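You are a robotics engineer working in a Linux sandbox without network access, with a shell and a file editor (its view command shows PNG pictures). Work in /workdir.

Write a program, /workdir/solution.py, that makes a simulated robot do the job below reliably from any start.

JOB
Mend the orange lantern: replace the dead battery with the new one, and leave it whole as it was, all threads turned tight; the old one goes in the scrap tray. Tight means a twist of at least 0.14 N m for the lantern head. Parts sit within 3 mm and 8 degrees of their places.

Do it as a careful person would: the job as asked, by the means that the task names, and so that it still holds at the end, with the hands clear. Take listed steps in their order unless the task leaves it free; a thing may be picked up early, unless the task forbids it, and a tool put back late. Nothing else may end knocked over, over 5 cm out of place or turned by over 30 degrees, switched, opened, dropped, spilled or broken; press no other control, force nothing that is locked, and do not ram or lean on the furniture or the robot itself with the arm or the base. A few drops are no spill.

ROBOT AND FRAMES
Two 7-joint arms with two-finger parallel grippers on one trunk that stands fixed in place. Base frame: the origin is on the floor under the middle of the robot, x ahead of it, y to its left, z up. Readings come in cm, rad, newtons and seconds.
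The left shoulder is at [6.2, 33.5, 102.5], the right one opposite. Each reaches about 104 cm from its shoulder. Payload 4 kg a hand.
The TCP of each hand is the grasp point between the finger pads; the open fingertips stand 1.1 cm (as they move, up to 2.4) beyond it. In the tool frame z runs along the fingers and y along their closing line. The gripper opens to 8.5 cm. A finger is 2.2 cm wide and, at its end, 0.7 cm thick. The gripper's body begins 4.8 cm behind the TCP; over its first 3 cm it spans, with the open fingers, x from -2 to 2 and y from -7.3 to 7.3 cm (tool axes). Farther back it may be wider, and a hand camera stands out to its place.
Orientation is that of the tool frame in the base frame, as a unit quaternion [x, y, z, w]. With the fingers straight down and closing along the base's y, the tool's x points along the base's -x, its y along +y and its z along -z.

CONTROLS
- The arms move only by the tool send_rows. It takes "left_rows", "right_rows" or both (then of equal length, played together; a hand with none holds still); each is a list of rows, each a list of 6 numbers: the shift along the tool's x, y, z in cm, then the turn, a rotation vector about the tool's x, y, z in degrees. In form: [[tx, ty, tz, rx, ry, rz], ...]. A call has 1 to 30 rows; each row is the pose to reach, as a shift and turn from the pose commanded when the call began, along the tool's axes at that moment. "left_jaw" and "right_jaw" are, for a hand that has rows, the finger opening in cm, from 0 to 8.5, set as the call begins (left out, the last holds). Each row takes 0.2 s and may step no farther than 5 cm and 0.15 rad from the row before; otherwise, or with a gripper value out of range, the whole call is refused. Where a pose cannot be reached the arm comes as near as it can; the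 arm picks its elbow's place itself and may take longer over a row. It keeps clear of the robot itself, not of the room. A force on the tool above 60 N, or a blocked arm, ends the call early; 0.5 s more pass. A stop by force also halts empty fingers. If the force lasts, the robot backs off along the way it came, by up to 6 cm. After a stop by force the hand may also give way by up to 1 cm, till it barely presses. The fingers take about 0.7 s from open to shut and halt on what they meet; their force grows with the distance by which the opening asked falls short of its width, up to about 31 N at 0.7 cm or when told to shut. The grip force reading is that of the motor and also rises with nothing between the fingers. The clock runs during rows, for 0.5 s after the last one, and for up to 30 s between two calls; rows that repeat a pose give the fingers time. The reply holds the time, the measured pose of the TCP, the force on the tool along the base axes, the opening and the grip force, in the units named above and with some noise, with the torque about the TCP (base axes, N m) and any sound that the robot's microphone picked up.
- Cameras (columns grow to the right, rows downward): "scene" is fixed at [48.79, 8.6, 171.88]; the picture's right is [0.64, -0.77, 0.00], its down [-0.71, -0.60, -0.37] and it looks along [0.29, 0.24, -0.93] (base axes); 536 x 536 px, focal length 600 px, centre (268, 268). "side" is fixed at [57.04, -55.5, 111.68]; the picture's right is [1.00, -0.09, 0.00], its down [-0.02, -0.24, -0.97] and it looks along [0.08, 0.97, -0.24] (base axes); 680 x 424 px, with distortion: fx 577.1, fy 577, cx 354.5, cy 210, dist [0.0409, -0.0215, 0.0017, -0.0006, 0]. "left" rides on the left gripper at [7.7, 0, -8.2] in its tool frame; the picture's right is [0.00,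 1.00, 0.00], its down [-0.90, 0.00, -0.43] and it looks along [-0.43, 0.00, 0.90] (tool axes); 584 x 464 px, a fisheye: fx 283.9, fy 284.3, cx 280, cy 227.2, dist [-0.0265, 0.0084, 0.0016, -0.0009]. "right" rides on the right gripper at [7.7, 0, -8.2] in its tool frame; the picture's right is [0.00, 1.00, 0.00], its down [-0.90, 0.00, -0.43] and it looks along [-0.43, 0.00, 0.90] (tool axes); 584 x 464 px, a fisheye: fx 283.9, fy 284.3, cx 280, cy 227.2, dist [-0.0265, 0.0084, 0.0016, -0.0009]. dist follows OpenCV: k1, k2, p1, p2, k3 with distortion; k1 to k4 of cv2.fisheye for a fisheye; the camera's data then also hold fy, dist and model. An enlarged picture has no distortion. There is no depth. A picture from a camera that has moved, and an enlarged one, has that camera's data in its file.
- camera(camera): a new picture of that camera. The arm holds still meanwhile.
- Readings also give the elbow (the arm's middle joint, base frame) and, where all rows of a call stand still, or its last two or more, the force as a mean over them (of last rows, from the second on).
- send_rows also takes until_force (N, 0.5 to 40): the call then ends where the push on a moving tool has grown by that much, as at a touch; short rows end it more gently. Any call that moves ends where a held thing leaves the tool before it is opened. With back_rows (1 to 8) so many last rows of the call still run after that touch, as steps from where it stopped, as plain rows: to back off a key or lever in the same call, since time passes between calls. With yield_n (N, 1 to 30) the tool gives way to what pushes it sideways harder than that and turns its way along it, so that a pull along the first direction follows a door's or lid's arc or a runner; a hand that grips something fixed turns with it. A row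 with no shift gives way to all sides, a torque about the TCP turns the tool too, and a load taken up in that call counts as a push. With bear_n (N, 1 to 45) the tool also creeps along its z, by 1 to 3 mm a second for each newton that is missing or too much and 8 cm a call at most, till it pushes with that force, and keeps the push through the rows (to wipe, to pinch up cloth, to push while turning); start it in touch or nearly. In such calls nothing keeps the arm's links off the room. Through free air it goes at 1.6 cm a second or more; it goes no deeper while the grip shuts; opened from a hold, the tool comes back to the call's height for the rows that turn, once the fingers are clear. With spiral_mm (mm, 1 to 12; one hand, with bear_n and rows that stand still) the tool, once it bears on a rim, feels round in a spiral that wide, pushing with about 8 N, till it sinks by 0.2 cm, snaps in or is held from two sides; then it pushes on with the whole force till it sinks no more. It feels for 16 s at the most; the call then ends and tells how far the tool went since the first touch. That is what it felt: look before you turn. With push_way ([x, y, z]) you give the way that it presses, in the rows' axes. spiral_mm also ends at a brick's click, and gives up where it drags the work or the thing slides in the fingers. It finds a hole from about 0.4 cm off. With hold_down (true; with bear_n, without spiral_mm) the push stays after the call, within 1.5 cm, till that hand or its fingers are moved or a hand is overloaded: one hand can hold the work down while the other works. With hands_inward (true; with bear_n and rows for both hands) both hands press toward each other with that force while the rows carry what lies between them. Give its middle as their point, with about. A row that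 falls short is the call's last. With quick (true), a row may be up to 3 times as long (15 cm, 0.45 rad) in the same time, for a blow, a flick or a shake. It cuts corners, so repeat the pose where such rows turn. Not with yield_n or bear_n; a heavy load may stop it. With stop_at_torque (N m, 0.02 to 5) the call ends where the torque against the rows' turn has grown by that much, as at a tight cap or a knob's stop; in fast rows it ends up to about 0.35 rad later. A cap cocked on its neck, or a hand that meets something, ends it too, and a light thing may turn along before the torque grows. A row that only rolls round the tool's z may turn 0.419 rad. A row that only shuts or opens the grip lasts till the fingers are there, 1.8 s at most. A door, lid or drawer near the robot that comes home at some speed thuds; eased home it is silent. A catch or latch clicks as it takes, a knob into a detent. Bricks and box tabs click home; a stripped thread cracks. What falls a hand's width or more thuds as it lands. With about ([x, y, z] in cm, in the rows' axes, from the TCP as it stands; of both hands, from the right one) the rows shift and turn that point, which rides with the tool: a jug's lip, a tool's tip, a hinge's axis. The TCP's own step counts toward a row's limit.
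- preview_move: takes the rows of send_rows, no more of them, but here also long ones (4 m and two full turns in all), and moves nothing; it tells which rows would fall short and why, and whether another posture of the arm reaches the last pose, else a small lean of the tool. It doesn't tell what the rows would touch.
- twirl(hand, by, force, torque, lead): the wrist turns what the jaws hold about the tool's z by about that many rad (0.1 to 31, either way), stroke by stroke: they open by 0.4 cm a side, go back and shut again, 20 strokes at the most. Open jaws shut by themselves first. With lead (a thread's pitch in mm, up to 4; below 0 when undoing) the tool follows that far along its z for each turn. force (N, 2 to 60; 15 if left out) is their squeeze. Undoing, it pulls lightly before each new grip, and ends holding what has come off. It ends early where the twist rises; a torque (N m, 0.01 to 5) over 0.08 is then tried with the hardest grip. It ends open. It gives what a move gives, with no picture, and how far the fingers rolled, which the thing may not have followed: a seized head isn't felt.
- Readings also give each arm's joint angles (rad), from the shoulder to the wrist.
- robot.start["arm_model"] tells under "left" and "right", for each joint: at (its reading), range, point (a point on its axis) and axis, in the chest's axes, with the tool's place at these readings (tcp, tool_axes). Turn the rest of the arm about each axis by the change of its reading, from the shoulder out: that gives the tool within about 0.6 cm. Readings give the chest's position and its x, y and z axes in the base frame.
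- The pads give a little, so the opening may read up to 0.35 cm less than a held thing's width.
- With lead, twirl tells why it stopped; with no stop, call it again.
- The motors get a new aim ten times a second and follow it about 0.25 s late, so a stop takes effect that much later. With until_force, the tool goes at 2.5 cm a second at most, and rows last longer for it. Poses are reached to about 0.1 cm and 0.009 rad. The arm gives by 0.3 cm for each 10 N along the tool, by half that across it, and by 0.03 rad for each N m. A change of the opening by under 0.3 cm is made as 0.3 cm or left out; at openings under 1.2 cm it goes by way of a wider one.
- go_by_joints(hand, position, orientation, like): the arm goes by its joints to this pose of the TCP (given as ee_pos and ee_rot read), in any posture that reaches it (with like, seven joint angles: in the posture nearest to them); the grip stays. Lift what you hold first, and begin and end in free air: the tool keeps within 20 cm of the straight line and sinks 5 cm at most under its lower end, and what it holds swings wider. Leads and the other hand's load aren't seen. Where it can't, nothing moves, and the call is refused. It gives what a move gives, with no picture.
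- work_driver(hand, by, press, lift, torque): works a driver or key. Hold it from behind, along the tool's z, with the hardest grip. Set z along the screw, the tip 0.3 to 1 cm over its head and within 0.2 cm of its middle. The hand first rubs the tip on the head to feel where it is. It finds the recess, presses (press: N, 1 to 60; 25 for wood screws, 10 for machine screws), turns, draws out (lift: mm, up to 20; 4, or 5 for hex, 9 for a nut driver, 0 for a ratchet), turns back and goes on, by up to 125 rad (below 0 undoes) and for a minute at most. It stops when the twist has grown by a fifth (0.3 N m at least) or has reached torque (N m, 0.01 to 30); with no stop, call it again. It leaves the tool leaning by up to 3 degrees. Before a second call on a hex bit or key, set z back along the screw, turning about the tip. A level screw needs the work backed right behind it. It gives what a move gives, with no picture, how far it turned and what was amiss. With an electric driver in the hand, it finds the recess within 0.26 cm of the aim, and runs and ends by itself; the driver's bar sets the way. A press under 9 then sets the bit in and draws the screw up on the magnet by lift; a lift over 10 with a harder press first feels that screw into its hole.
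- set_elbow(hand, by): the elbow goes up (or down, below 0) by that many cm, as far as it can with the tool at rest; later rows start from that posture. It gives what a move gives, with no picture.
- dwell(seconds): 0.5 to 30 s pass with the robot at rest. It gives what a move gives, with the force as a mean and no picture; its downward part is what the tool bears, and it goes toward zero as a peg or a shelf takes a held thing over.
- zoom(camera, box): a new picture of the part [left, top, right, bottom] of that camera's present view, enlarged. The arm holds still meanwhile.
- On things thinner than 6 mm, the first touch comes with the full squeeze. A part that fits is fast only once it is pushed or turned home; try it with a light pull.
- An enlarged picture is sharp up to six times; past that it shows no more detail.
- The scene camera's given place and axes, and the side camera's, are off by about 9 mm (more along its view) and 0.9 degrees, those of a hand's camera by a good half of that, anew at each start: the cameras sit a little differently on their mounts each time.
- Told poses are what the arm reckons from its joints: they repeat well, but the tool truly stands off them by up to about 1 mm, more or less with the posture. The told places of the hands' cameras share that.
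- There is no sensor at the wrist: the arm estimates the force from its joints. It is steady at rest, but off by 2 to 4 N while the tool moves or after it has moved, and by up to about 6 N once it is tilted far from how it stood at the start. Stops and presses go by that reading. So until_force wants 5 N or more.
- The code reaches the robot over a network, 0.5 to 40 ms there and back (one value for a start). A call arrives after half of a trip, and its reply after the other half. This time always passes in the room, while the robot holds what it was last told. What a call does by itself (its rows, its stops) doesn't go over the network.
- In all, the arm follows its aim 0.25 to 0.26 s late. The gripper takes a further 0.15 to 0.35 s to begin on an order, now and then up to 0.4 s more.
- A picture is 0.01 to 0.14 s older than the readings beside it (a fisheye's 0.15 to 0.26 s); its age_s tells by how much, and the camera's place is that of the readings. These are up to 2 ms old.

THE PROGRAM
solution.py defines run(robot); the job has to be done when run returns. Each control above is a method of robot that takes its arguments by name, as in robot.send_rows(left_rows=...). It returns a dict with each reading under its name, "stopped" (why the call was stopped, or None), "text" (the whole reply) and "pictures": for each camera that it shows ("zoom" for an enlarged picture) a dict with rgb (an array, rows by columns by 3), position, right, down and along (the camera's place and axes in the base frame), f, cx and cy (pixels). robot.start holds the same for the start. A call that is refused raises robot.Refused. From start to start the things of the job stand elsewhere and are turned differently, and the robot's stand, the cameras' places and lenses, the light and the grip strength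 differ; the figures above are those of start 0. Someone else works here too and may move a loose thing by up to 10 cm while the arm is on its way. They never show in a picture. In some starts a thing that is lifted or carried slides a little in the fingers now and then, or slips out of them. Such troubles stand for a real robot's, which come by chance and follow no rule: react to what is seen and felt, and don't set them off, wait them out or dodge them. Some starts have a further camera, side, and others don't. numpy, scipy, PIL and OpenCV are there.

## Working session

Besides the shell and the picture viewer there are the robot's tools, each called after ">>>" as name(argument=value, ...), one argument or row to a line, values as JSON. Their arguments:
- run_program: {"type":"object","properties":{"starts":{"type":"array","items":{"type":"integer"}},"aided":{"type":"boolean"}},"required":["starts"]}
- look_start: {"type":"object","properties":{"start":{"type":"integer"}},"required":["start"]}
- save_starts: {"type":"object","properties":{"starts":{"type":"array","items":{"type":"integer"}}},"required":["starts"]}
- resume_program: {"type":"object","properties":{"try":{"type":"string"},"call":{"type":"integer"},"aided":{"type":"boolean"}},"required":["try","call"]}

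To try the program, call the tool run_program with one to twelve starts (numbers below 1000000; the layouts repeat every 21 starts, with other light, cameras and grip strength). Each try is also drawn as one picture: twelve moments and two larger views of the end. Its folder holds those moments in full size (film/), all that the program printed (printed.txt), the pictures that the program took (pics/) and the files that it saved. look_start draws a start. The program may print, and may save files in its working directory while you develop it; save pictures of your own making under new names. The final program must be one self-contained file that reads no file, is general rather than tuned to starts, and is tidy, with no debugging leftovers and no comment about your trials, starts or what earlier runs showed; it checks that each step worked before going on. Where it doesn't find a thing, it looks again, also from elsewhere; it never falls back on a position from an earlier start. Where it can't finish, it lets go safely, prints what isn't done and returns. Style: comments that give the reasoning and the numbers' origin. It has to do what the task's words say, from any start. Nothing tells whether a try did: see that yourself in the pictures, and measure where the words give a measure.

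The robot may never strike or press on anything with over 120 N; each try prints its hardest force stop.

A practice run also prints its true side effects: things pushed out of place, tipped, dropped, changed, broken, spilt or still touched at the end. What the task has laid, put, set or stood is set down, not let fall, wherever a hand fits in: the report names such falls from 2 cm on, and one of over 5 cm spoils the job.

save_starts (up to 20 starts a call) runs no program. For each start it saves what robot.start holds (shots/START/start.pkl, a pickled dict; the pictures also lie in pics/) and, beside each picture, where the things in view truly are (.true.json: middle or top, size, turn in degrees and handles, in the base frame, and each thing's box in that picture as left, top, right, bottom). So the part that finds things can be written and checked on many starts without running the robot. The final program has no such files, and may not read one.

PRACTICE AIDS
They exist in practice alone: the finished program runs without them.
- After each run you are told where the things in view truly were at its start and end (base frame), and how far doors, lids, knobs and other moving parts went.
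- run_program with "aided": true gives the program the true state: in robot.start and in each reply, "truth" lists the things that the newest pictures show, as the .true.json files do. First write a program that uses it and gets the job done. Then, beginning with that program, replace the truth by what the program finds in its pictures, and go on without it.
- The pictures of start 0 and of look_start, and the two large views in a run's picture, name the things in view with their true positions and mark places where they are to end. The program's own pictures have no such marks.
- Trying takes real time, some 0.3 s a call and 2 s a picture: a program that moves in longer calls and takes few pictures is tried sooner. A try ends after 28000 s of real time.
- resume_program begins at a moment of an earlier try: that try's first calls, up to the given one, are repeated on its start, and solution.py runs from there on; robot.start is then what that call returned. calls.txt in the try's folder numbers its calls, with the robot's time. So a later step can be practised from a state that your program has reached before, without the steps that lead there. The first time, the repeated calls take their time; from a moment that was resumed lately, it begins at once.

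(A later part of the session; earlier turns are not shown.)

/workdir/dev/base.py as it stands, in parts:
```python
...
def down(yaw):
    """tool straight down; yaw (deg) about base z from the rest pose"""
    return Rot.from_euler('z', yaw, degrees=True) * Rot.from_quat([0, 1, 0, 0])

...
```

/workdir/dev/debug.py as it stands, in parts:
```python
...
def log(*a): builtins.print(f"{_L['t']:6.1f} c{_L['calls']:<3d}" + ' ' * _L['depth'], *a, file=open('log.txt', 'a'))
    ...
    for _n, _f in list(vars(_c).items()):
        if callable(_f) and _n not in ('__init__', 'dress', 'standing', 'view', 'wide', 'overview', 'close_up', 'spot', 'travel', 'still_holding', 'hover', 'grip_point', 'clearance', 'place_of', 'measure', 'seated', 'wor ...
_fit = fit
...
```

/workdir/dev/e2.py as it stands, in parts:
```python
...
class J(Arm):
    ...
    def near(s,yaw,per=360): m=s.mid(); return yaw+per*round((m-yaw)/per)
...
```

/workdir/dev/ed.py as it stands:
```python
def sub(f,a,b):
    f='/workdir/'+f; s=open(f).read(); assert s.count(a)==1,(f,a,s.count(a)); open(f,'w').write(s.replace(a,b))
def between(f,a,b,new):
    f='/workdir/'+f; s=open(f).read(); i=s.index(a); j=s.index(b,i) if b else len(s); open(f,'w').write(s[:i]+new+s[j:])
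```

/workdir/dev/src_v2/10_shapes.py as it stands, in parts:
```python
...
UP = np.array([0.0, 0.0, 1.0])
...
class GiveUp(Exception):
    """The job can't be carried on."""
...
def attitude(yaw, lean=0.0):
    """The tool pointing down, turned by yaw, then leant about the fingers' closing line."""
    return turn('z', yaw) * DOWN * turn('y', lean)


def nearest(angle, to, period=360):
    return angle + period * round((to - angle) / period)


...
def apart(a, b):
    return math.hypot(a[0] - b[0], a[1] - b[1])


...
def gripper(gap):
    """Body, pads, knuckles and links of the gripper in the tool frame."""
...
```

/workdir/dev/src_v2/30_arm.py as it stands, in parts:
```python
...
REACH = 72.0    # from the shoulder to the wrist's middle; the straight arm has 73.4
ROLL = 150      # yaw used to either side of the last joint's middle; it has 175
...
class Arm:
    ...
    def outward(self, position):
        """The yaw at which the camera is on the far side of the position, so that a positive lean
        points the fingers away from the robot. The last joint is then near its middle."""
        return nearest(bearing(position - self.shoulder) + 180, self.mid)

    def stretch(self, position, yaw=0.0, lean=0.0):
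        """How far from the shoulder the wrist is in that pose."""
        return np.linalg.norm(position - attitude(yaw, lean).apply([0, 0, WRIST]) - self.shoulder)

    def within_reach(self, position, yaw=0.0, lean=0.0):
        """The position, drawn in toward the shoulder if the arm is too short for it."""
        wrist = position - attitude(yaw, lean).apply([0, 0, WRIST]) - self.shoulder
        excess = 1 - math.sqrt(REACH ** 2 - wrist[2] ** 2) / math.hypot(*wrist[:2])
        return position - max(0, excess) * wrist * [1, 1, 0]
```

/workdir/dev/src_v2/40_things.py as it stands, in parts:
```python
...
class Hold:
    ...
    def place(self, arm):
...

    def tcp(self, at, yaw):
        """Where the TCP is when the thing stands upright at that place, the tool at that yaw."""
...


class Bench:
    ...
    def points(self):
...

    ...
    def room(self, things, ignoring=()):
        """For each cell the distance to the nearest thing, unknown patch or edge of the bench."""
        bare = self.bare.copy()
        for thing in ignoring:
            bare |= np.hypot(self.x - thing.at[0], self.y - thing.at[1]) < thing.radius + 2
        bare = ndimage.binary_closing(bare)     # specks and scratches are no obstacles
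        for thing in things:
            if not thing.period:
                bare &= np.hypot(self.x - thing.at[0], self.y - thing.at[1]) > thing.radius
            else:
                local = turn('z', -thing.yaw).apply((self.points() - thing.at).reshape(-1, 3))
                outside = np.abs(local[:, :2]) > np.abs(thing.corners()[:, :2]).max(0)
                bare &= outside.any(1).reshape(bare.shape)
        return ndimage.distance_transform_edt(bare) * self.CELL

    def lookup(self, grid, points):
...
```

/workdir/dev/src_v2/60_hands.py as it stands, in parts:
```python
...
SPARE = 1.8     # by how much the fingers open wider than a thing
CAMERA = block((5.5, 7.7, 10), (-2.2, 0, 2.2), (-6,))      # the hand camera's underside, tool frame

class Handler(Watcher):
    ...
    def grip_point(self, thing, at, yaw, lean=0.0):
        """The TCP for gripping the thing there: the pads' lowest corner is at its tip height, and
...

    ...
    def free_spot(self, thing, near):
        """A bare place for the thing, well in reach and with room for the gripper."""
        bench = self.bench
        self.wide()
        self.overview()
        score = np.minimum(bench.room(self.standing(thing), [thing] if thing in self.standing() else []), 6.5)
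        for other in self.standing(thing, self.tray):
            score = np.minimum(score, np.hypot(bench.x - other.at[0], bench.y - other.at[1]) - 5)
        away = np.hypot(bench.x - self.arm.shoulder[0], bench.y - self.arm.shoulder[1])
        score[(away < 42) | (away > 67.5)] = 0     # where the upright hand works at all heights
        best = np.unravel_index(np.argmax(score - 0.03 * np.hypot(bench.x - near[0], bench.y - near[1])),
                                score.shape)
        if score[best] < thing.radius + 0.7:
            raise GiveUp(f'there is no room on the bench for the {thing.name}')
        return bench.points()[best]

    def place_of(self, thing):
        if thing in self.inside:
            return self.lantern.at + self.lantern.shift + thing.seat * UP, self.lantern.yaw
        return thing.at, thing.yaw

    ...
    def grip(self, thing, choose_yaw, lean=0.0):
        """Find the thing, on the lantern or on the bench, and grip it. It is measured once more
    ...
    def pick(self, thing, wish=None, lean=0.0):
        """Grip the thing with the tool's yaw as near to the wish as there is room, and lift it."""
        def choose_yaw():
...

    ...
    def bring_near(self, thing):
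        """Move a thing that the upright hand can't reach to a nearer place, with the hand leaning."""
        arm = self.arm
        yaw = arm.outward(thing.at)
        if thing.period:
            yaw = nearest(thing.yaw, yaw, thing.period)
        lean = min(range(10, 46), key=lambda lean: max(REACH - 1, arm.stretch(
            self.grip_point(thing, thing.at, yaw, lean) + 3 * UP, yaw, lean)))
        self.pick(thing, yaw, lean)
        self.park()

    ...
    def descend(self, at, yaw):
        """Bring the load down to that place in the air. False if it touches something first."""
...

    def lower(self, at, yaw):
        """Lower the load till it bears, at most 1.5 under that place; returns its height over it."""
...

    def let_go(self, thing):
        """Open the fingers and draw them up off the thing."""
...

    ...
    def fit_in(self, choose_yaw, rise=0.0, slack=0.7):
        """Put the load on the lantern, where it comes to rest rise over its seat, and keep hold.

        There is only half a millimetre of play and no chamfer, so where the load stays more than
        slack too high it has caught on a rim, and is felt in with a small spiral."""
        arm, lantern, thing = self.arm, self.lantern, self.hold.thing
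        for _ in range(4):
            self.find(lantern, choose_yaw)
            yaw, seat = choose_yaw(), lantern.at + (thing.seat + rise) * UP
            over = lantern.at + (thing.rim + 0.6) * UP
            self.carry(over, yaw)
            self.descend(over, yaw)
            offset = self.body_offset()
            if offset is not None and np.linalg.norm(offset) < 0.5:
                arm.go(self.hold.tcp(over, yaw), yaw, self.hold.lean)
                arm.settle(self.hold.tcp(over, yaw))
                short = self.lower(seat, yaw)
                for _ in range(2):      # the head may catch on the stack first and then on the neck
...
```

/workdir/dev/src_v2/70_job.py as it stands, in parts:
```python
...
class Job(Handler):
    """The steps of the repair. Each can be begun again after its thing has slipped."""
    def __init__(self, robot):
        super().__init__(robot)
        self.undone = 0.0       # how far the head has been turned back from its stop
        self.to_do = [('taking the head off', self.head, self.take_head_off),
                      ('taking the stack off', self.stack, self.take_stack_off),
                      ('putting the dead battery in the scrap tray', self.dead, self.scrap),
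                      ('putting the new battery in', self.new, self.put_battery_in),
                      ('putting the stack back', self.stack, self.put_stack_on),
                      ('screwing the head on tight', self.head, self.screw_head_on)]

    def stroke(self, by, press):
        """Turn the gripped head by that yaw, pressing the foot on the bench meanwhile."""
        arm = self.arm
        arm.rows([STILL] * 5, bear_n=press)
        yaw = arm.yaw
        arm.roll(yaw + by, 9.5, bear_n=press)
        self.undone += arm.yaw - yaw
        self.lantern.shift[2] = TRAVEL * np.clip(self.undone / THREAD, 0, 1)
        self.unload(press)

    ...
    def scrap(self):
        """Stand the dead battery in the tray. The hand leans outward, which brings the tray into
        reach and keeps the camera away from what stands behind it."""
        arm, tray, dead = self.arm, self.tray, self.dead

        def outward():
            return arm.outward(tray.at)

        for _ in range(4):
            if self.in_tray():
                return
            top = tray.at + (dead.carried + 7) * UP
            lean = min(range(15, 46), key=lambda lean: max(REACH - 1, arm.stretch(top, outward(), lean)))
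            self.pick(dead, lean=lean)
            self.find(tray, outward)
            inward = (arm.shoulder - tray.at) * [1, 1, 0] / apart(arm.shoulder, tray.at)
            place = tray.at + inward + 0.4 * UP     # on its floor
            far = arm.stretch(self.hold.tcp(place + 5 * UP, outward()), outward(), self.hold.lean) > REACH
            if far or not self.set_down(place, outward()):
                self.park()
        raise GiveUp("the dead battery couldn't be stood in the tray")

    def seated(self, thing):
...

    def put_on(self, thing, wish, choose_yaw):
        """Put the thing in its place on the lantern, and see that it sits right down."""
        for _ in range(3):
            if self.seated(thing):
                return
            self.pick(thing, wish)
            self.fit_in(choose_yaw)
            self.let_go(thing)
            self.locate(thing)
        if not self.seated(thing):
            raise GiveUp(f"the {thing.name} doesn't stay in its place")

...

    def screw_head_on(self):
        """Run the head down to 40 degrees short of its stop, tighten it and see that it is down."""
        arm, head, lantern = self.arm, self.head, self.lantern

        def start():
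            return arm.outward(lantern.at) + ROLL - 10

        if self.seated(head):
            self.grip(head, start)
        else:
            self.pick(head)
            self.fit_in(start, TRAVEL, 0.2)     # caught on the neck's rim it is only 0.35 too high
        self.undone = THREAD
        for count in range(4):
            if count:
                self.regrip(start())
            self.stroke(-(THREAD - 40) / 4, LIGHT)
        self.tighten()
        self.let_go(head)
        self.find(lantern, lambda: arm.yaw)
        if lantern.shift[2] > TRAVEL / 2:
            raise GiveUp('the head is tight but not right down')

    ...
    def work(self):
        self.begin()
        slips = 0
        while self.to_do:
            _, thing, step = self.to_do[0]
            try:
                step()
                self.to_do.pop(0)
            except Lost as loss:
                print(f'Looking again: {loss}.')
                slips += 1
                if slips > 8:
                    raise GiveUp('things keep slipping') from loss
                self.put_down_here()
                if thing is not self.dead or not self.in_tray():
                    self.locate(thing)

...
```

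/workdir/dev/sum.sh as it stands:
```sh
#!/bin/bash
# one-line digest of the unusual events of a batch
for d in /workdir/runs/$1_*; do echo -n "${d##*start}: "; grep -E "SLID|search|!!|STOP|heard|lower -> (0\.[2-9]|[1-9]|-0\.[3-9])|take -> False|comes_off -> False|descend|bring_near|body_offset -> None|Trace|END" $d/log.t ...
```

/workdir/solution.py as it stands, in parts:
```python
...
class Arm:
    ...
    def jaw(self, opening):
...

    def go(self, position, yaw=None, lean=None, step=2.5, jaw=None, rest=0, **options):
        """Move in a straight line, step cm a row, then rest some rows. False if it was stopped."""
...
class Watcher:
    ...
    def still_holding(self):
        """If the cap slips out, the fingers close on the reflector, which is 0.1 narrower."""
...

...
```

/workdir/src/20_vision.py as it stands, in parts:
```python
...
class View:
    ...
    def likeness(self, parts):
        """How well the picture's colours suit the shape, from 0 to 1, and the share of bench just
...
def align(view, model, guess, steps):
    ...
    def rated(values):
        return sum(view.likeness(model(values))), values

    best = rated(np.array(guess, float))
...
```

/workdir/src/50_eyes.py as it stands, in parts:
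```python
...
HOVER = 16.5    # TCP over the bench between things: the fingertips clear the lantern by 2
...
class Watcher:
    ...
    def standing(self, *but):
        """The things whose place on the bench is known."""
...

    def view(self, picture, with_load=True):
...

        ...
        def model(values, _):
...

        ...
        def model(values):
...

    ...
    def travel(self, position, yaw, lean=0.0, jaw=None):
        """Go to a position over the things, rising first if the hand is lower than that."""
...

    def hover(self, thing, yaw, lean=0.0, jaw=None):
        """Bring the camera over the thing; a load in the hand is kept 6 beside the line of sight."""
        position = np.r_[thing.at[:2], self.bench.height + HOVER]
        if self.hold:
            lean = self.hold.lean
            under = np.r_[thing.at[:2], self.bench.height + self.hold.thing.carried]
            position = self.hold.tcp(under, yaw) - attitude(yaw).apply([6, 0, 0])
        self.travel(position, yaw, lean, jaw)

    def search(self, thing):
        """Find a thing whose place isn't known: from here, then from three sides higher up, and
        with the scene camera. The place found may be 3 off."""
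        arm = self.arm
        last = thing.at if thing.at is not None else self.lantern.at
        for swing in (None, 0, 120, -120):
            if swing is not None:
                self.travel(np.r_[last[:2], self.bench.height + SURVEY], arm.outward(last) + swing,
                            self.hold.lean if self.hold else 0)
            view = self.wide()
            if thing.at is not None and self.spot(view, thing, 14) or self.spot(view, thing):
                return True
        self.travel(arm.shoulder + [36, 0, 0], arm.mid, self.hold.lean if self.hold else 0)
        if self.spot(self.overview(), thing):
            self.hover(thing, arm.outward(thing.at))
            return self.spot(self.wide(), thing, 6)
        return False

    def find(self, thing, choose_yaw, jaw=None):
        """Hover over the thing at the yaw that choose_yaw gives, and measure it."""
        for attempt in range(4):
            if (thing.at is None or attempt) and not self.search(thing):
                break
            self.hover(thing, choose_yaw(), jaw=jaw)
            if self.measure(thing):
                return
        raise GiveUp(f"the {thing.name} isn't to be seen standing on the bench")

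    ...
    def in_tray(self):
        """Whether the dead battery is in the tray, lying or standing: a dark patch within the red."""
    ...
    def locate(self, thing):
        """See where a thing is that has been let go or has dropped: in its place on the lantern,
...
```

View /workdir/dev/m1.png

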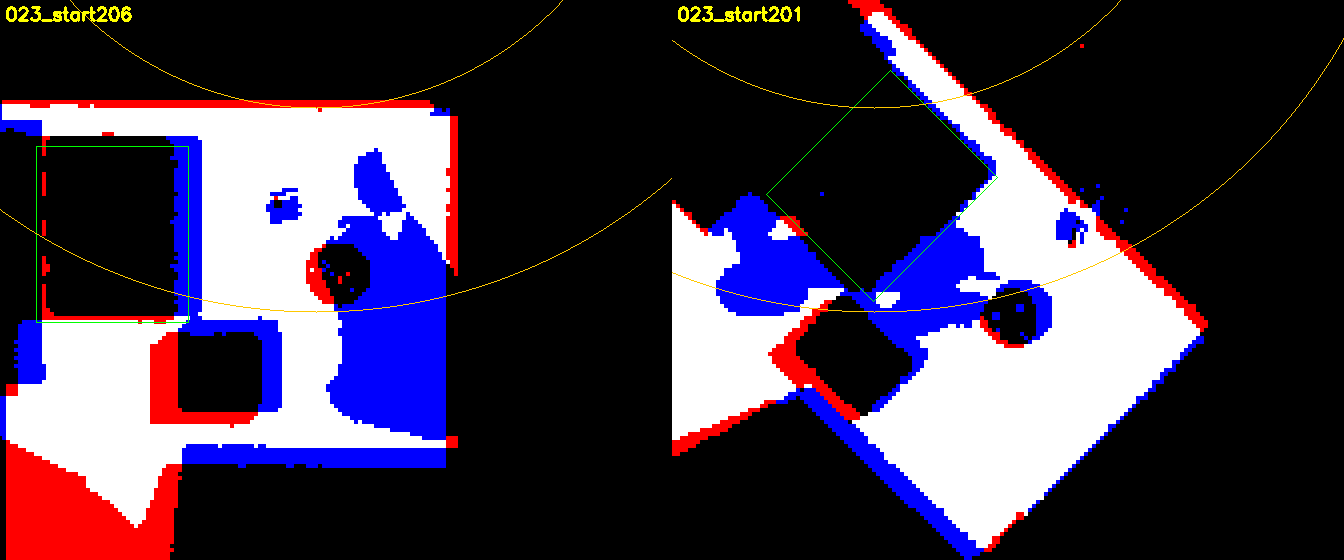

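```bash
cd /workdir; grep -lE "left the tool|gap 4\.6[0-9]" runs/0{18,19,20,21,22,23}_*/log.txt 2>/dev/null; for r in 020_start1004 020_start1001 020_start1002 020_start1017; do echo == $r; cat runs/$r/printed.txt | tail -3; grep -nE -B6 -A8 "left the tool" runs/$r/log.txt | cut -c1-170 | head -40; done; echo; grep -nE -B5 -A22 "left the tool" runs/023_start1004/log.txt | cut -c1-170
```

```text
runs/023_start1004/log.txt
== 020_start1004
Stopped: <<run_path>.Thing object at 0x7fbf07170b00>. Not done: head off, stack off, dead battery into the scrap tray, new battery in, stack back on, head back on, head turned tight.
== 020_start1001
Stopped: <<run_path>.Thing object at 0x7f8e27358190>. Not done: stack off, dead battery into the scrap tray, new battery in, stack back on, head back on, head turned tight.
== 020_start1002
Stopped: the head couldn't be set down. Not done: head off, stack off, dead battery into the scrap tray, new battery in, stack back on, head back on, head turned tight.
== 020_start1017
Stopped: the head doesn't come tight. Not done: head turned tight.

137- 258.4 c166     match cap with 7 q=0.50 [71.12 22.49 73.94] yaw 77.8   err[-0.02  0.01] tyaw -102.0 pic 51
138- 258.4 c166     take cap with -176.28 0.00
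139- 263.8 c169      hold ref [-0.01 -0.01  0.02 -0.36] 0.71 gap 4.75 T[-0.02  0.01  0.16] pic 52
140- 263.8 c169     take -> True gap 4.75 [-0.08  0.    2.7 ]
141- 263.8 c169    lift
142: 266.8 c171       STOP stopped in row 7 (left hand): the held thing left the tool; the commanded pose is now the measured one
143- 266.8 c171      !! check_hold Lost the cap with light, reflector and lens has slipped from the fingers
144- 266.8 c171     !! lift Lost the cap with light, reflector and lens has slipped from the fingers
145- 266.8 c171    !! pick Lost the cap with light, reflector and lens has slipped from the fingers
146- 266.8 c171   !! put_on Lost the cap with light, reflector and lens has slipped from the fingers
147- 266.8 c171  !! put_stack_on Lost the cap with light, reflector and lens has slipped from the fingers
148- 266.8 c171 put_down_here
149- 269.6 c172  let_go cap with
150- 272.8 c174 locate cap with
151- 275.5 c177  match lantern 1 q=0.38 [69.08 36.27 73.94] yaw 77.1 [ 0.02 -0.04 -0.47]  err[0.02 0.03] tyaw -102.0 pic 53
152- 275.5 c177  match lantern 1 q=0.81 [69.07 36.27 73.94] yaw 77.0 [0.   0.01 0.01]  err[0.03 0.03] tyaw -102.0 pic 53
153- 275.5 c177  match lantern 1 q=0.00 [69.07 36.28 73.94] yaw 77.1 [0.  0.  1.7]  err[0.03 0.02] tyaw -102.0 pic 53
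154- 275.5 c177  match lantern 1 q=0.81 [69.07 36.27 73.94] yaw 77.0 [0.   0.01 0.01]  err[0.03 0.03] tyaw -102.0 pic 53
155- 275.5 c177  search cap with
156- 275.5 c178   match cap with 2 q=0.65 [70.97 22.34 73.94] yaw 77.8   err[ 0.13 -0.04] tyaw -94.0 pic 54
157- 275.5 c178 put_stack_on
158- 275.5 c178  put_on cap with -176.25 .
159- 275.5 c178   pick cap with -176.25
160- 275.5 c178    grip cap with . 0.00
161- 275.5 c178     find cap with . 6.60
162- 277.8 c180      match cap with 1 q=0.43 [71.06 22.27 73.94] yaw 77.8   err[0.04 0.03] tyaw -94.0 pic 55
163- 277.8 c180      match cap with 7 q=0.43 [71.06 22.27 73.94] yaw 77.8   err[0.04 0.03] tyaw -94.0 pic 55
164- 280.4 c183     match cap with 1 q=0.44 [71.06 22.36 73.94] yaw 77.8   err[ 0.04 -0.06] tyaw -94.0 pic 56
```

```bash
cd /workdir; tail -22 runs/020_start1001/log.txt | cut -c1-200; tail -14 runs/020_start1001/calls.txt | cut -c1-260; ls runs/020_start1001 runs/021_start1001; cat runs/021_start1001/printed.txt | cut -c1-250 | head -40; echo; grep -A25 "take cap" runs/022_start1001/log.txt | head -40 | cut -c1-160
```

```text
 135.3 c77       fit [ 0.65  0.05 -0.52  1.51] 0.55
 135.3 c77       fit [ 0.57  0.01 -0.32 -4.75] 0.66
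 135.3 c77       fit [ 0.65  0.05 -0.52  1.51] 0.55
 135.3 c77       fit [ 0.62  0.03 -0.44  6.68] 0.31
 135.3 c77    hold [-0.    0.01  3.65] -0.52 0.00 pic 19
 136.9 c78      STOP stopped in row 4 (left hand): the force on the tool passed its limit at 76 N (the readings are from after the stop); the commanded pose is now the measured one
 136.9 c78      EXTRA ['stops so far: 2, the hardest at 76 N']
 137.9 c79       EXTRA ['stops so far: 2, the hardest at 76 N']
 137.9 c79    lower -> 5.77
 139.0 c80       EXTRA ['stops so far: 2, the hardest at 76 N']
 139.0 c80    lower -> 5.77
 140.1 c81      EXTRA ['stops so far: 2, the hardest at 76 N']
 140.1 c83   free_spot -> [54.   32.   73.98]
 140.1 c83   free_yaw -> -155.03
 140.1 c83   set_down [54.   32.   73.98] -155.03
 143.7 c84      EXTRA ['stops so far: 2, the hardest at 76 N']
 146.1 c85      EXTRA ['stops so far: 2, the hardest at 76 N']
 146.1 c85    !! set_down Lost cap with
 146.1 c85   !! park Lost cap with
 146.1 c85  withdraw
 148.2 c86     EXTRA ['heard: thud, thud, thud', 'stops so far: 2, the hardest at 76 N']
 148.2 c86  END ['stack off', 'dead battery into the scrap tray', 'new battery in', 'stack back on', 'head back on', 'head turned tight']
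73 131.0 s camera
74 131.1 s camera
75 133.8 s send_rows
76 135.3 s send_rows
77 135.3 s zoom
78 136.9 s send_rows
79 137.9 s send_rows
80 139.0 s send_rows
81 140.1 s send_rows
82 140.1 s camera
83 140.2 s camera
84 143.7 s send_rows
85 146.1 s send_rows
86 148.2 s send_rows
runs/020_start1001:
calls.txt
film
film.png
log.txt
pics
pics.pkl
printed.txt
solution.py

runs/021_start1001:
calls.txt
film
film.png
pics
printed.txt
solution.py
[65.12 31.61 84.7 ] 235.02638505283676 4.79
    lantern body [65.1, 31.7, 76.9] -121.0
    new battery [57.8, 21.6, 77.1] 26.0
    contact cap [65.2, 31.6, 82.3] -121.0
    reflector cup [65.1, 31.6, 84.7] -121.0
    dead battery [65.1, 31.7, 78.3] -122.0
    lantern body [65.1, 31.7, 76.9] -121.0
    new battery [57.8, 21.6, 77.1] 26.0
    contact cap [65.2, 31.6, 81.4] -121.0
    reflector cup [65.1, 31.6, 83.8] -121.0
    dead battery [65.1, 31.7, 78.3] -122.0
1 [64.43 32.52 85.02] 243.5994250367209 4.68 [ 4.3 -1.6  2.2]
    lantern body [65.0, 32.0, 77.2] -118.0
    new battery [57.8, 21.6, 77.1] 26.0
    contact cap [64.6, 32.3, 81.2] -114.0
    reflector cup [64.4, 32.4, 83.6] -113.0
    dead battery [64.9, 32.1, 78.6] -118.0
2 [63.54 33.55 85.61] 252.43169525639877 4.68 [ 9.6 -2.9 13.6]
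    lantern body [64.8, 32.9, 77.6] -109.0
    new battery [57.8, 21.6, 77.1] 26.0
    contact cap [63.9, 33.3, 81.6] -106.0
    reflector cup [63.6, 33.4, 84.2] -104.0
    dead battery [64.5, 33.0, 79.0] -109.0
4 [61.28 36.16 85.86] 270.1576739006735 4.65 [ 7.4  0.7 26.9]
    lantern body [64.1, 34.7, 78.5] -93.0
    new battery [57.8, 21.6, 77.1] 26.0
    contact cap [62.1, 35.5, 82.0] -90.0
    reflector cup [61.3, 36.0, 85.1] -81.0
    dead battery [63.5, 35.0, 79.8] -93.0
8 [56.   40.   82.78] 304.96203274733483 4.59 [ 0.1  0.8 -0.8]
    lantern body [61.9, 38.1, 77.4] -128.0
    new battery [57.8, 21.6, 77.1] 26.0
    contact cap [57.9, 38.8, 76.5] -125.0
    reflector cup [56.0, 40.0, 82.2] -41.0
    dead battery [60.5, 38.3, 77.1] -125.0

 151.0 c83     take cap with -181.71 0.00
 159.7 c89      hold   seen [0. 0. 0. 0.] 0.76 misfit [ 0.11  0.02 -0.33 -1.36] gap 4.76 T[ 0.07 -0.01  0.31] pic 23
 159.7 c89     take -> True gap 4.76 [0.   0.   2.66]
 159.7 c89    lift
 162.4 c92     hold   seen [-0.   -0.    0.06  0.22] 0.80 misfit [ 0.11  0.02 -0.33 -1.36] gap 4.76 T[ 0.05 -0.02  0.3 ] pic 24
 162.4 c92   find lantern .
 164.0 c94    match lantern 9 q=0.85 [65.18 31.47 73.92] yaw 58.8 [-0.01 -0.02 -0.01]  err[ 0.02 -0.07] tyaw -121.0 pic 25
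 164.0 c94   park
 164.0 c96    free_spot -> [55.5  38.   73.92]
 164.0 c96    set_down [55.5  38.   73.92] -171.83
 164.0 c96     carry [55.5  38.   73.92] -171.83
 166.2 c98      hold   seen [-0.01  0.    0.02 -0.05] 0.80 misfit [ 0.11  0.02 -0.33 -1.36] gap 4.76 T[0.13 0.03 0.31] pic 28
 170.2 c100     hold SLID [-0.24 -0.05  1.03  7.23] seen [ 0.09 -0.02  0.04  1.41] 0.55 misfit [ 0.11  0.02 -0.33 -1.36] gap 4.76 T[ 0.18 -0.01  1.24] pic 29
 172.1 c101    lower -> -0.78
 172.1 c101    let_go cap with
 174.7 c103 scrap
 174.7 c103   find scrap tr .
 178.7 c106    match scrap tr 9 q=0.96 [81.18 21.02 73.92] yaw 89.9   err[ 0.02 -0.02] tyaw -90.0 pic 30
 178.7 c107  in_tray -> False
 178.7 c107  pick dead bat
 178.7 c107   grip dead bat . 15
 178.7 c107    find lantern . 4.00
 181.8 c109     match lantern 9 q=0.85 [65.15 31.43 73.92] yaw 58.5 [ 0.01 -0.01  0.  ]  err[ 0.05 -0.03] tyaw -121.0 pic 32
 184.5 c112    match lantern 9 q=0.85 [65.16 31.47 73.92] yaw 58.6 [ 0.02 -0.01  0.07]  err[ 0.04 -0.07] tyaw -121.0 pic 33
 184.5 c112    take dead bat -121.48 15
 190.0 c117     hold   seen [0. 0. 0. 0.] 0.62 misfit [ 0.11 -0.06 -0.13  1.12] gap 2.21 T[ 0.03 -0.07  0.01] pic 34
--
 262.7 c165     take cap with -171.15 0.00
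 267.8 c168      hold   seen [0. 0. 0. 0.] 0.67 misfit [ 0.19 -0.01 -0.32 -0.72] gap 4.76 T[0.11 0.03 0.08] pic 52
 267.8 c168     take -> True gap 4.76 [0.02 0.   2.6 ]
 267.8 c168    lift
 270.9 c171     hold   seen [-0.05  0.02  0.09  0.06] 0.72 misfit [ 0.19 -0.01 -0.32 -0.72] gap 4.76 T[0.12 0.05 0.12] pic 53
 270.9 c171   fit_in .
 270.9 c171    find lantern .
 272.6 c173     match lantern 9 q=0.85 [65.09 31.48 73.92] yaw 58.4 [-0.01 -0.02 -0.  ]  err[0.11 0.02] tyaw -121.0 pic 54
 272.6 c173    carry [65.09 31.48 82.02] -181.48
 274.6 c175     hold SLID [-0.12  0.04  0.54  1.78] seen [ 0.08  0.04  0.1  -0.14] 0.52 misfit [ 0.19 -0.01 -0.32 -0.72] gap 4.73 T[0.24 0.01 0.32] pic 55
 275.8 c177     hold SLID [-0.12  0.04  0.54  1.78] seen [-0.12  0.02  0.54  1.82] 0.83 misfit [ 0.19 -0.01 -0.32 -0.72] gap 4.73 T[ 0.23 -0.    0.34] pic 56
 275.8 c178       fit [-0.03  0.01  0.03] 0.97
 275.8 c178    body_offset -> [-0.03  0.01  0.03]
```

```bash
cd /workdir; cat > /tmp/e.py <<'E'
import sys; sys.path.insert(0,'/workdir/dev')
from ed import *
sub('src/20_vision.py','''        return sum(view.likeness(model(values))), values
''','''        colour, bench = view.likeness(model(values))
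        return colour + bench / 2, values
''')
# overhang
sub('src/40_things.py','''        """For each cell the distance to the nearest thing, unknown patch or edge of the bench."""''',
'''        """For each cell the distance to the nearest thing, unknown patch or edge of the bench, less
        1.5 for rims that overhang and for the scene camera's error."""''')
sub('src/40_things.py','distance_transform_edt(bare) * self.CELL','distance_transform_edt(bare) * self.CELL - 1.5')
between('src/60_hands.py','        score = np.minimum(bench.room','    def place_of','''        # More than 5.5 of room is of no use to the gripper. Tall things are given 3 more.
        own = [thing] if thing in self.standing() else []
        score = np.minimum(bench.room(self.standing(thing), own), 5.5)
        for other in self.standing(thing, self.tray):
            score = np.minimum(score, np.hypot(bench.x - other.at[0], bench.y - other.at[1]) - 6)
        away = np.hypot(bench.x - self.arm.shoulder[0], bench.y - self.arm.shoulder[1])
        score[(away < 42) | (away > FAR)] = -9
        way = np.hypot(bench.x - near[0], bench.y - near[1])
        best = np.unravel_index(np.argmax(score - 0.03 * way), score.shape)
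        if score[best] < thing.radius - 0.5:
            raise GiveUp(f'there is no room on the bench for the {thing.name}')
        return bench.points()[best]

''')
sub('src/60_hands.py','''CAMERA = block''','''FAR = 69.5      # from the shoulder, as far as the upright hand can lift the head over the stack
CAMERA = block''')
# leaning look
between('src/50_eyes.py','    def hover(','    def search(','''    def hover(self, thing, yaw, jaw=None):
        """Bring the camera over the thing. A load in the hand is kept 6 beside the line of sight;
        the empty hand leans if it would otherwise stay more than 3 short."""
        if self.hold:
            under = np.r_[thing.at[:2], self.bench.height + self.hold.thing.carried]
            position, lean = self.hold.tcp(under, yaw) - attitude(yaw).apply([6, 0, 0]), self.hold.lean
        else:
            position = np.r_[thing.at[:2], self.bench.height + HOVER]
            lean = self.arm.least_lean(position, yaw, range(0, 31, 5), 3)
        self.travel(position, yaw, lean, jaw)

''')
sub('src/50_eyes.py','self.hover(thing, choose_yaw(), jaw=jaw)','self.hover(thing, choose_yaw(), jaw)')
sub('src/30_arm.py','''    def within_reach(''','''    def least_lean(self, position, yaw, leans, short=-1.0):
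        """The first of the leans at which the arm is short of the position by no more than that."""
        return min(leans, key=lambda lean: max(REACH + short, self.stretch(position, yaw, lean)))

    def within_reach(''')
sub('src/60_hands.py','''        lean = min(range(10, 46), key=lambda lean: max(REACH - 1, arm.stretch(
            self.grip_point(thing, thing.at, yaw, lean) + 3 * UP, yaw, lean)))
        self.pick(thing, yaw, lean)
''','''        lifted = self.grip_point(thing, thing.at, yaw) + 3 * UP
        self.pick(thing, yaw, arm.least_lean(lifted, yaw, range(10, 46)))
''')
sub('src/70_job.py','''            lean = min(range(15, 46), key=lambda lean: max(REACH - 1, arm.stretch(top, outward(), lean)))
            self.pick(dead, lean=lean)
''','''            self.pick(dead, lean=arm.least_lean(top, outward(), range(15, 46)))
''')
# yaw search for the stack
sub('src/60_hands.py','''        slack too high it has caught on a rim, and is felt in with a small spiral."""
        arm, lantern, thing = self.arm, self.lantern, self.hold.thing
        for _ in range(4):
            self.find(lantern, choose_yaw)
            yaw, seat = choose_yaw(), lantern.at + (thing.seat + rise) * UP
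''','''        slack too high it has caught on a rim, and is felt in with a small spiral. The stack may
        have been turned unseen; its cap has 7 degrees of play, so it is tried every 10."""
        arm, lantern, thing = self.arm, self.lantern, self.hold.thing
        for swing in [0] + (sorted(range(-80, 91, 10), key=abs) if thing is self.stack else [0] * 3):
            self.find(lantern, choose_yaw)
            yaw, seat = choose_yaw() + swing, lantern.at + (thing.seat + rise) * UP
            if abs(yaw - arm.mid) > ROLL:
                yaw = nearest(yaw, arm.mid, 180)
''')
between('src/70_job.py','    def put_on(','    def screw_head_on','''    def put_on(self, thing, wish=None):
        """Put the thing in its place on the lantern, and see that it sits right down."""
        def square():
            return nearest(self.lantern.yaw - self.hold.twist, self.arm.outward(self.lantern.at), 180)

        for _ in range(3):
            if self.seated(thing):
                return
            self.pick(thing, wish)
            self.fit_in(square)
            self.let_go(thing)
            self.locate(thing)
        if not self.seated(thing):
            raise GiveUp(f"the {thing.name} doesn't stay in its place")

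    def put_battery_in(self):
        """Its two terminals are alike, so it fits either way round."""
        self.put_on(self.new)

    def put_stack_on(self):
        """The stack is gripped so that it goes back as it was with the wrist near its middle."""
        arm, lantern, stack = self.arm, self.lantern, self.stack
        self.put_on(stack, nearest(stack.yaw - lantern.yaw + arm.outward(lantern.at),
                                   arm.outward(stack.at)))

''')
# far lantern
sub('src/70_job.py','''    def stroke(self''','''    def draw_near(self):
        """Slide a lantern that stands too far off toward the robot, by 4 at the most so that it
        stays in its place. The leaning hand reaches it."""
        arm, bench, lantern = self.arm, self.bench, self.lantern
        if apart(lantern.at, arm.shoulder) < FAR:
            return
        yaw = arm.outward(lantern.at)
        self.grip(lantern, lambda: yaw, 15)
        places = bench.places(lantern.at, 4)
        room = bench.lookup(bench.room(self.standing(lantern), [lantern]), places)
        away = np.hypot(*(places - arm.shoulder)[:, :2].T)
        to = places[np.argmin(np.maximum(away, FAR - 2) - 9 * np.minimum(room - lantern.radius, 0))]
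        self.descend(to + 0.2 * UP, yaw)
        self.lower(to, yaw)
        lantern.at = np.r_[self.hold.place(arm)[:2], to[2]]
        self.let_go(lantern)

    def stroke(self''')
sub('src/70_job.py','''        self.to_do = [('taking the head off',''','''        self.to_do = [('getting at the lantern', self.lantern, self.draw_near),
                      ('taking the head off',''')
sub('src/70_job.py','''                if thing is not self.dead or not self.in_tray():
''','''                if thing is not self.lantern and not (thing is self.dead and self.in_tray()):
''')
E
python /tmp/e.py; grep -n "hover(" src/*.py; OMP_NUM_THREADS=1 OPENBLAS_NUM_THREADS=1 python dev/t14.py
```

```text
src/50_eyes.py:165:    def hover(self, thing, yaw, jaw=None):
src/50_eyes.py:190:            self.hover(thing, arm.outward(thing.at))
src/50_eyes.py:199:            self.hover(thing, choose_yaw(), jaw)
src/50_eyes.py:328:            self.hover(lantern, self.arm.outward(at))
lantern+head   | d=0.5 n=36 miss=0 wrong=0 t=0.07 | d=1.0 n=36 miss=0 wrong=0 t=0.05 | d=1.6 n=36 miss=0 wrong=0 t=0.06
lantern+stack  | d=0.5 n=48 miss=0 wrong=0 t=0.10 | d=1.0 n=48 miss=0 wrong=0 t=0.07 | d=1.6 n=48 miss=0 wrong=0 t=0.07
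scrap tr       | d=0.5 n=49 miss=1 wrong=1 t=0.15 | d=1.0 n=49 miss=1 wrong=1 t=0.13 | d=1.6 n=49 miss=0 wrong=2 t=0.15
lantern+dead   | d=0.5 n=51 miss=0 wrong=0 t=0.36 | d=1.0 n=51 miss=0 wrong=0 t=0.34 | d=1.6 n=51 miss=0 wrong=0 t=0.36
new batt       | d=0.5 n=49 miss=0 wrong=0 t=0.15 | d=1.0 n=49 miss=0 wrong=0 t=0.14 | d=1.6 n=49 miss=0 wrong=0 t=0.15
head           | d=0.5 n=49 miss=0 wrong=0 t=0.05 | d=1.0 n=49 miss=0 wrong=0 t=0.04 | d=1.6 n=49 miss=0 wrong=0 t=0.04
cap with       | d=0.5 n=35 miss=0 wrong=0 t=0.06 | d=1.0 n=35 miss=1 wrong=0 t=0.05 | d=1.6 n=35 miss=3 wrong=0 t=0.05
[('scrap tr', 1.6, 't204:30'), ('scrap tr', 0.5, 't219:30'), ('scrap tr', 1.0, 't219:30'), ('scrap tr', 1.6, 't219:30')]
```

```bash
cd /workdir; cat > /tmp/e.py <<'E'
import sys; sys.path.insert(0,'/workdir/dev')
from ed import *
sub('src/60_hands.py','''        for swing in [0] + (sorted(range(-80, 91, 10), key=abs) if thing is self.stack else [0] * 3):
            self.find(lantern, choose_yaw)
            yaw, seat = choose_yaw() + swing, lantern.at + (thing.seat + rise) * UP
            if abs(yaw - arm.mid) > ROLL:
                yaw = nearest(yaw, arm.mid, 180)
''','''        swings = sorted(range(-80, 91, 10), key=abs) if thing is self.stack else [0] * 3
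        for self.hold.twist in self.hold.twist + np.array([0] + swings):
            self.find(lantern, choose_yaw)
            yaw, seat = choose_yaw(), lantern.at + (thing.seat + rise) * UP
''')
sub('src/60_hands.py','''        for self.hold.twist in self.hold.twist + np.array([0] + swings):
''','''        for twist in self.hold.twist + np.array([0] + swings):
            self.hold.twist = twist
''')
sub('src/70_job.py','''            return nearest(self.lantern.yaw - self.hold.twist, self.arm.outward(self.lantern.at), 180)
''','''            middle = self.arm.outward(self.lantern.at)
            yaw = nearest(self.lantern.yaw - self.hold.twist, middle)
            as_it_was = thing is self.stack and abs(yaw - middle) < ROLL - 10
            return yaw if as_it_was else nearest(yaw, middle, 180)
''')
E
python /tmp/e.py
cat > dev/inject.py <<'E'


# ---- dev fault injection (not part of the final program)
def _drop(j, height=None):
    a = j.arm
    if height is not None:
        a.go(a.pos + (j.bench.height + height - j.hold.place(a)[2]) * UP, step=1)
    log('INJECT drop', j.hold.thing.name, j.hold.place(a)); a.jaw(a.gap + 0.5); a.jaw(0); j.still_holding()
def _hook(name, thing, nth, act, before=False):
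    f = getattr(Job, name); c = [0]
    def g(self, *a, **k):
        def fire():
            if self.hold and self.hold.thing is getattr(self, thing):
                c[0] += 1
                if c[0] == nth: act(self)
        if before: fire()
        r = f(self, *a, **k)
        if not before: fire()
        return r
    setattr(Job, name, g)
def _twist(j): j.hold.twist += 24; log('INJECT twist')
def _far():
    global FAR
    f = Job.draw_near
    def g(self):
        global FAR
        FAR = apart(self.lantern.at, self.arm.shoulder) - 3
        try: f(self)
        finally: FAR = 69.5
    Job.draw_near = g
_PLAN = {
    0: lambda: _hook('lift', 'new', 1, _drop),
    1: lambda: _hook('lift', 'head', 2, _drop),
    2: lambda: _hook('lift', 'stack', 2, _drop),
    3: lambda: _hook('carry', 'dead', 1, _drop, True),
    4: lambda: _hook('lift', 'stack', 2, _twist),
    5: _far,
    7: lambda: _hook('lift', 'new', 1, lambda j: _drop(j, 4), True),
    8: lambda: _hook('lift', 'head', 1, _drop),
    9: lambda: _hook('lift', 'stack', 1, _drop),
    10: lambda: _hook('lift', 'dead', 1, _drop),
    13: lambda: _hook('carry', 'new', 1, _drop),
}
_LAY = {0:(68.7,36.7),1:(65,28),2:(65.1,32.5),3:(68.8,33.3),4:(66.8,-22.3),5:(62.1,30.5),6:(72.2,30.5),7:(62,33.9),8:(64.4,38.1),9:(69.3,-24.6),10:(63.8,34),11:(74.7,28.4),12:(74.5,-16.5),13:(61.4,31.8)}
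_run2 = run
def run(robot):
    c = [t for t in robot.start['truth'] if t['name'] == 'lantern body'][0]['centre']
    k = min(_LAY, key=lambda k: apart(_LAY[k], c)); log('layout', k)
    if k in _PLAN: _PLAN[k]()
    _run2(robot)
E
cat > dev/mk.sh <<'E'
#!/bin/bash
# builds solution.py; "dev" appends the logging, "inject" the logging and the fault injection
cd /workdir; cat src/*.py > solution.py; [ -n "$1" ] && cat dev/debug.py >> solution.py; [ "$1" = inject ] && cat dev/inject.py >> solution.py; python -c "import solution" && wc -l solution.py
E
sed -i "s/'measure', 'seated', 'work')/'measure', 'seated', 'work', 'aligned')/" dev/debug.py; sed -i 's/SLID|search/INJECT|SLID|search/' dev/sum.sh; dev/mk.sh inject
```

```text
1529 solution.py
```

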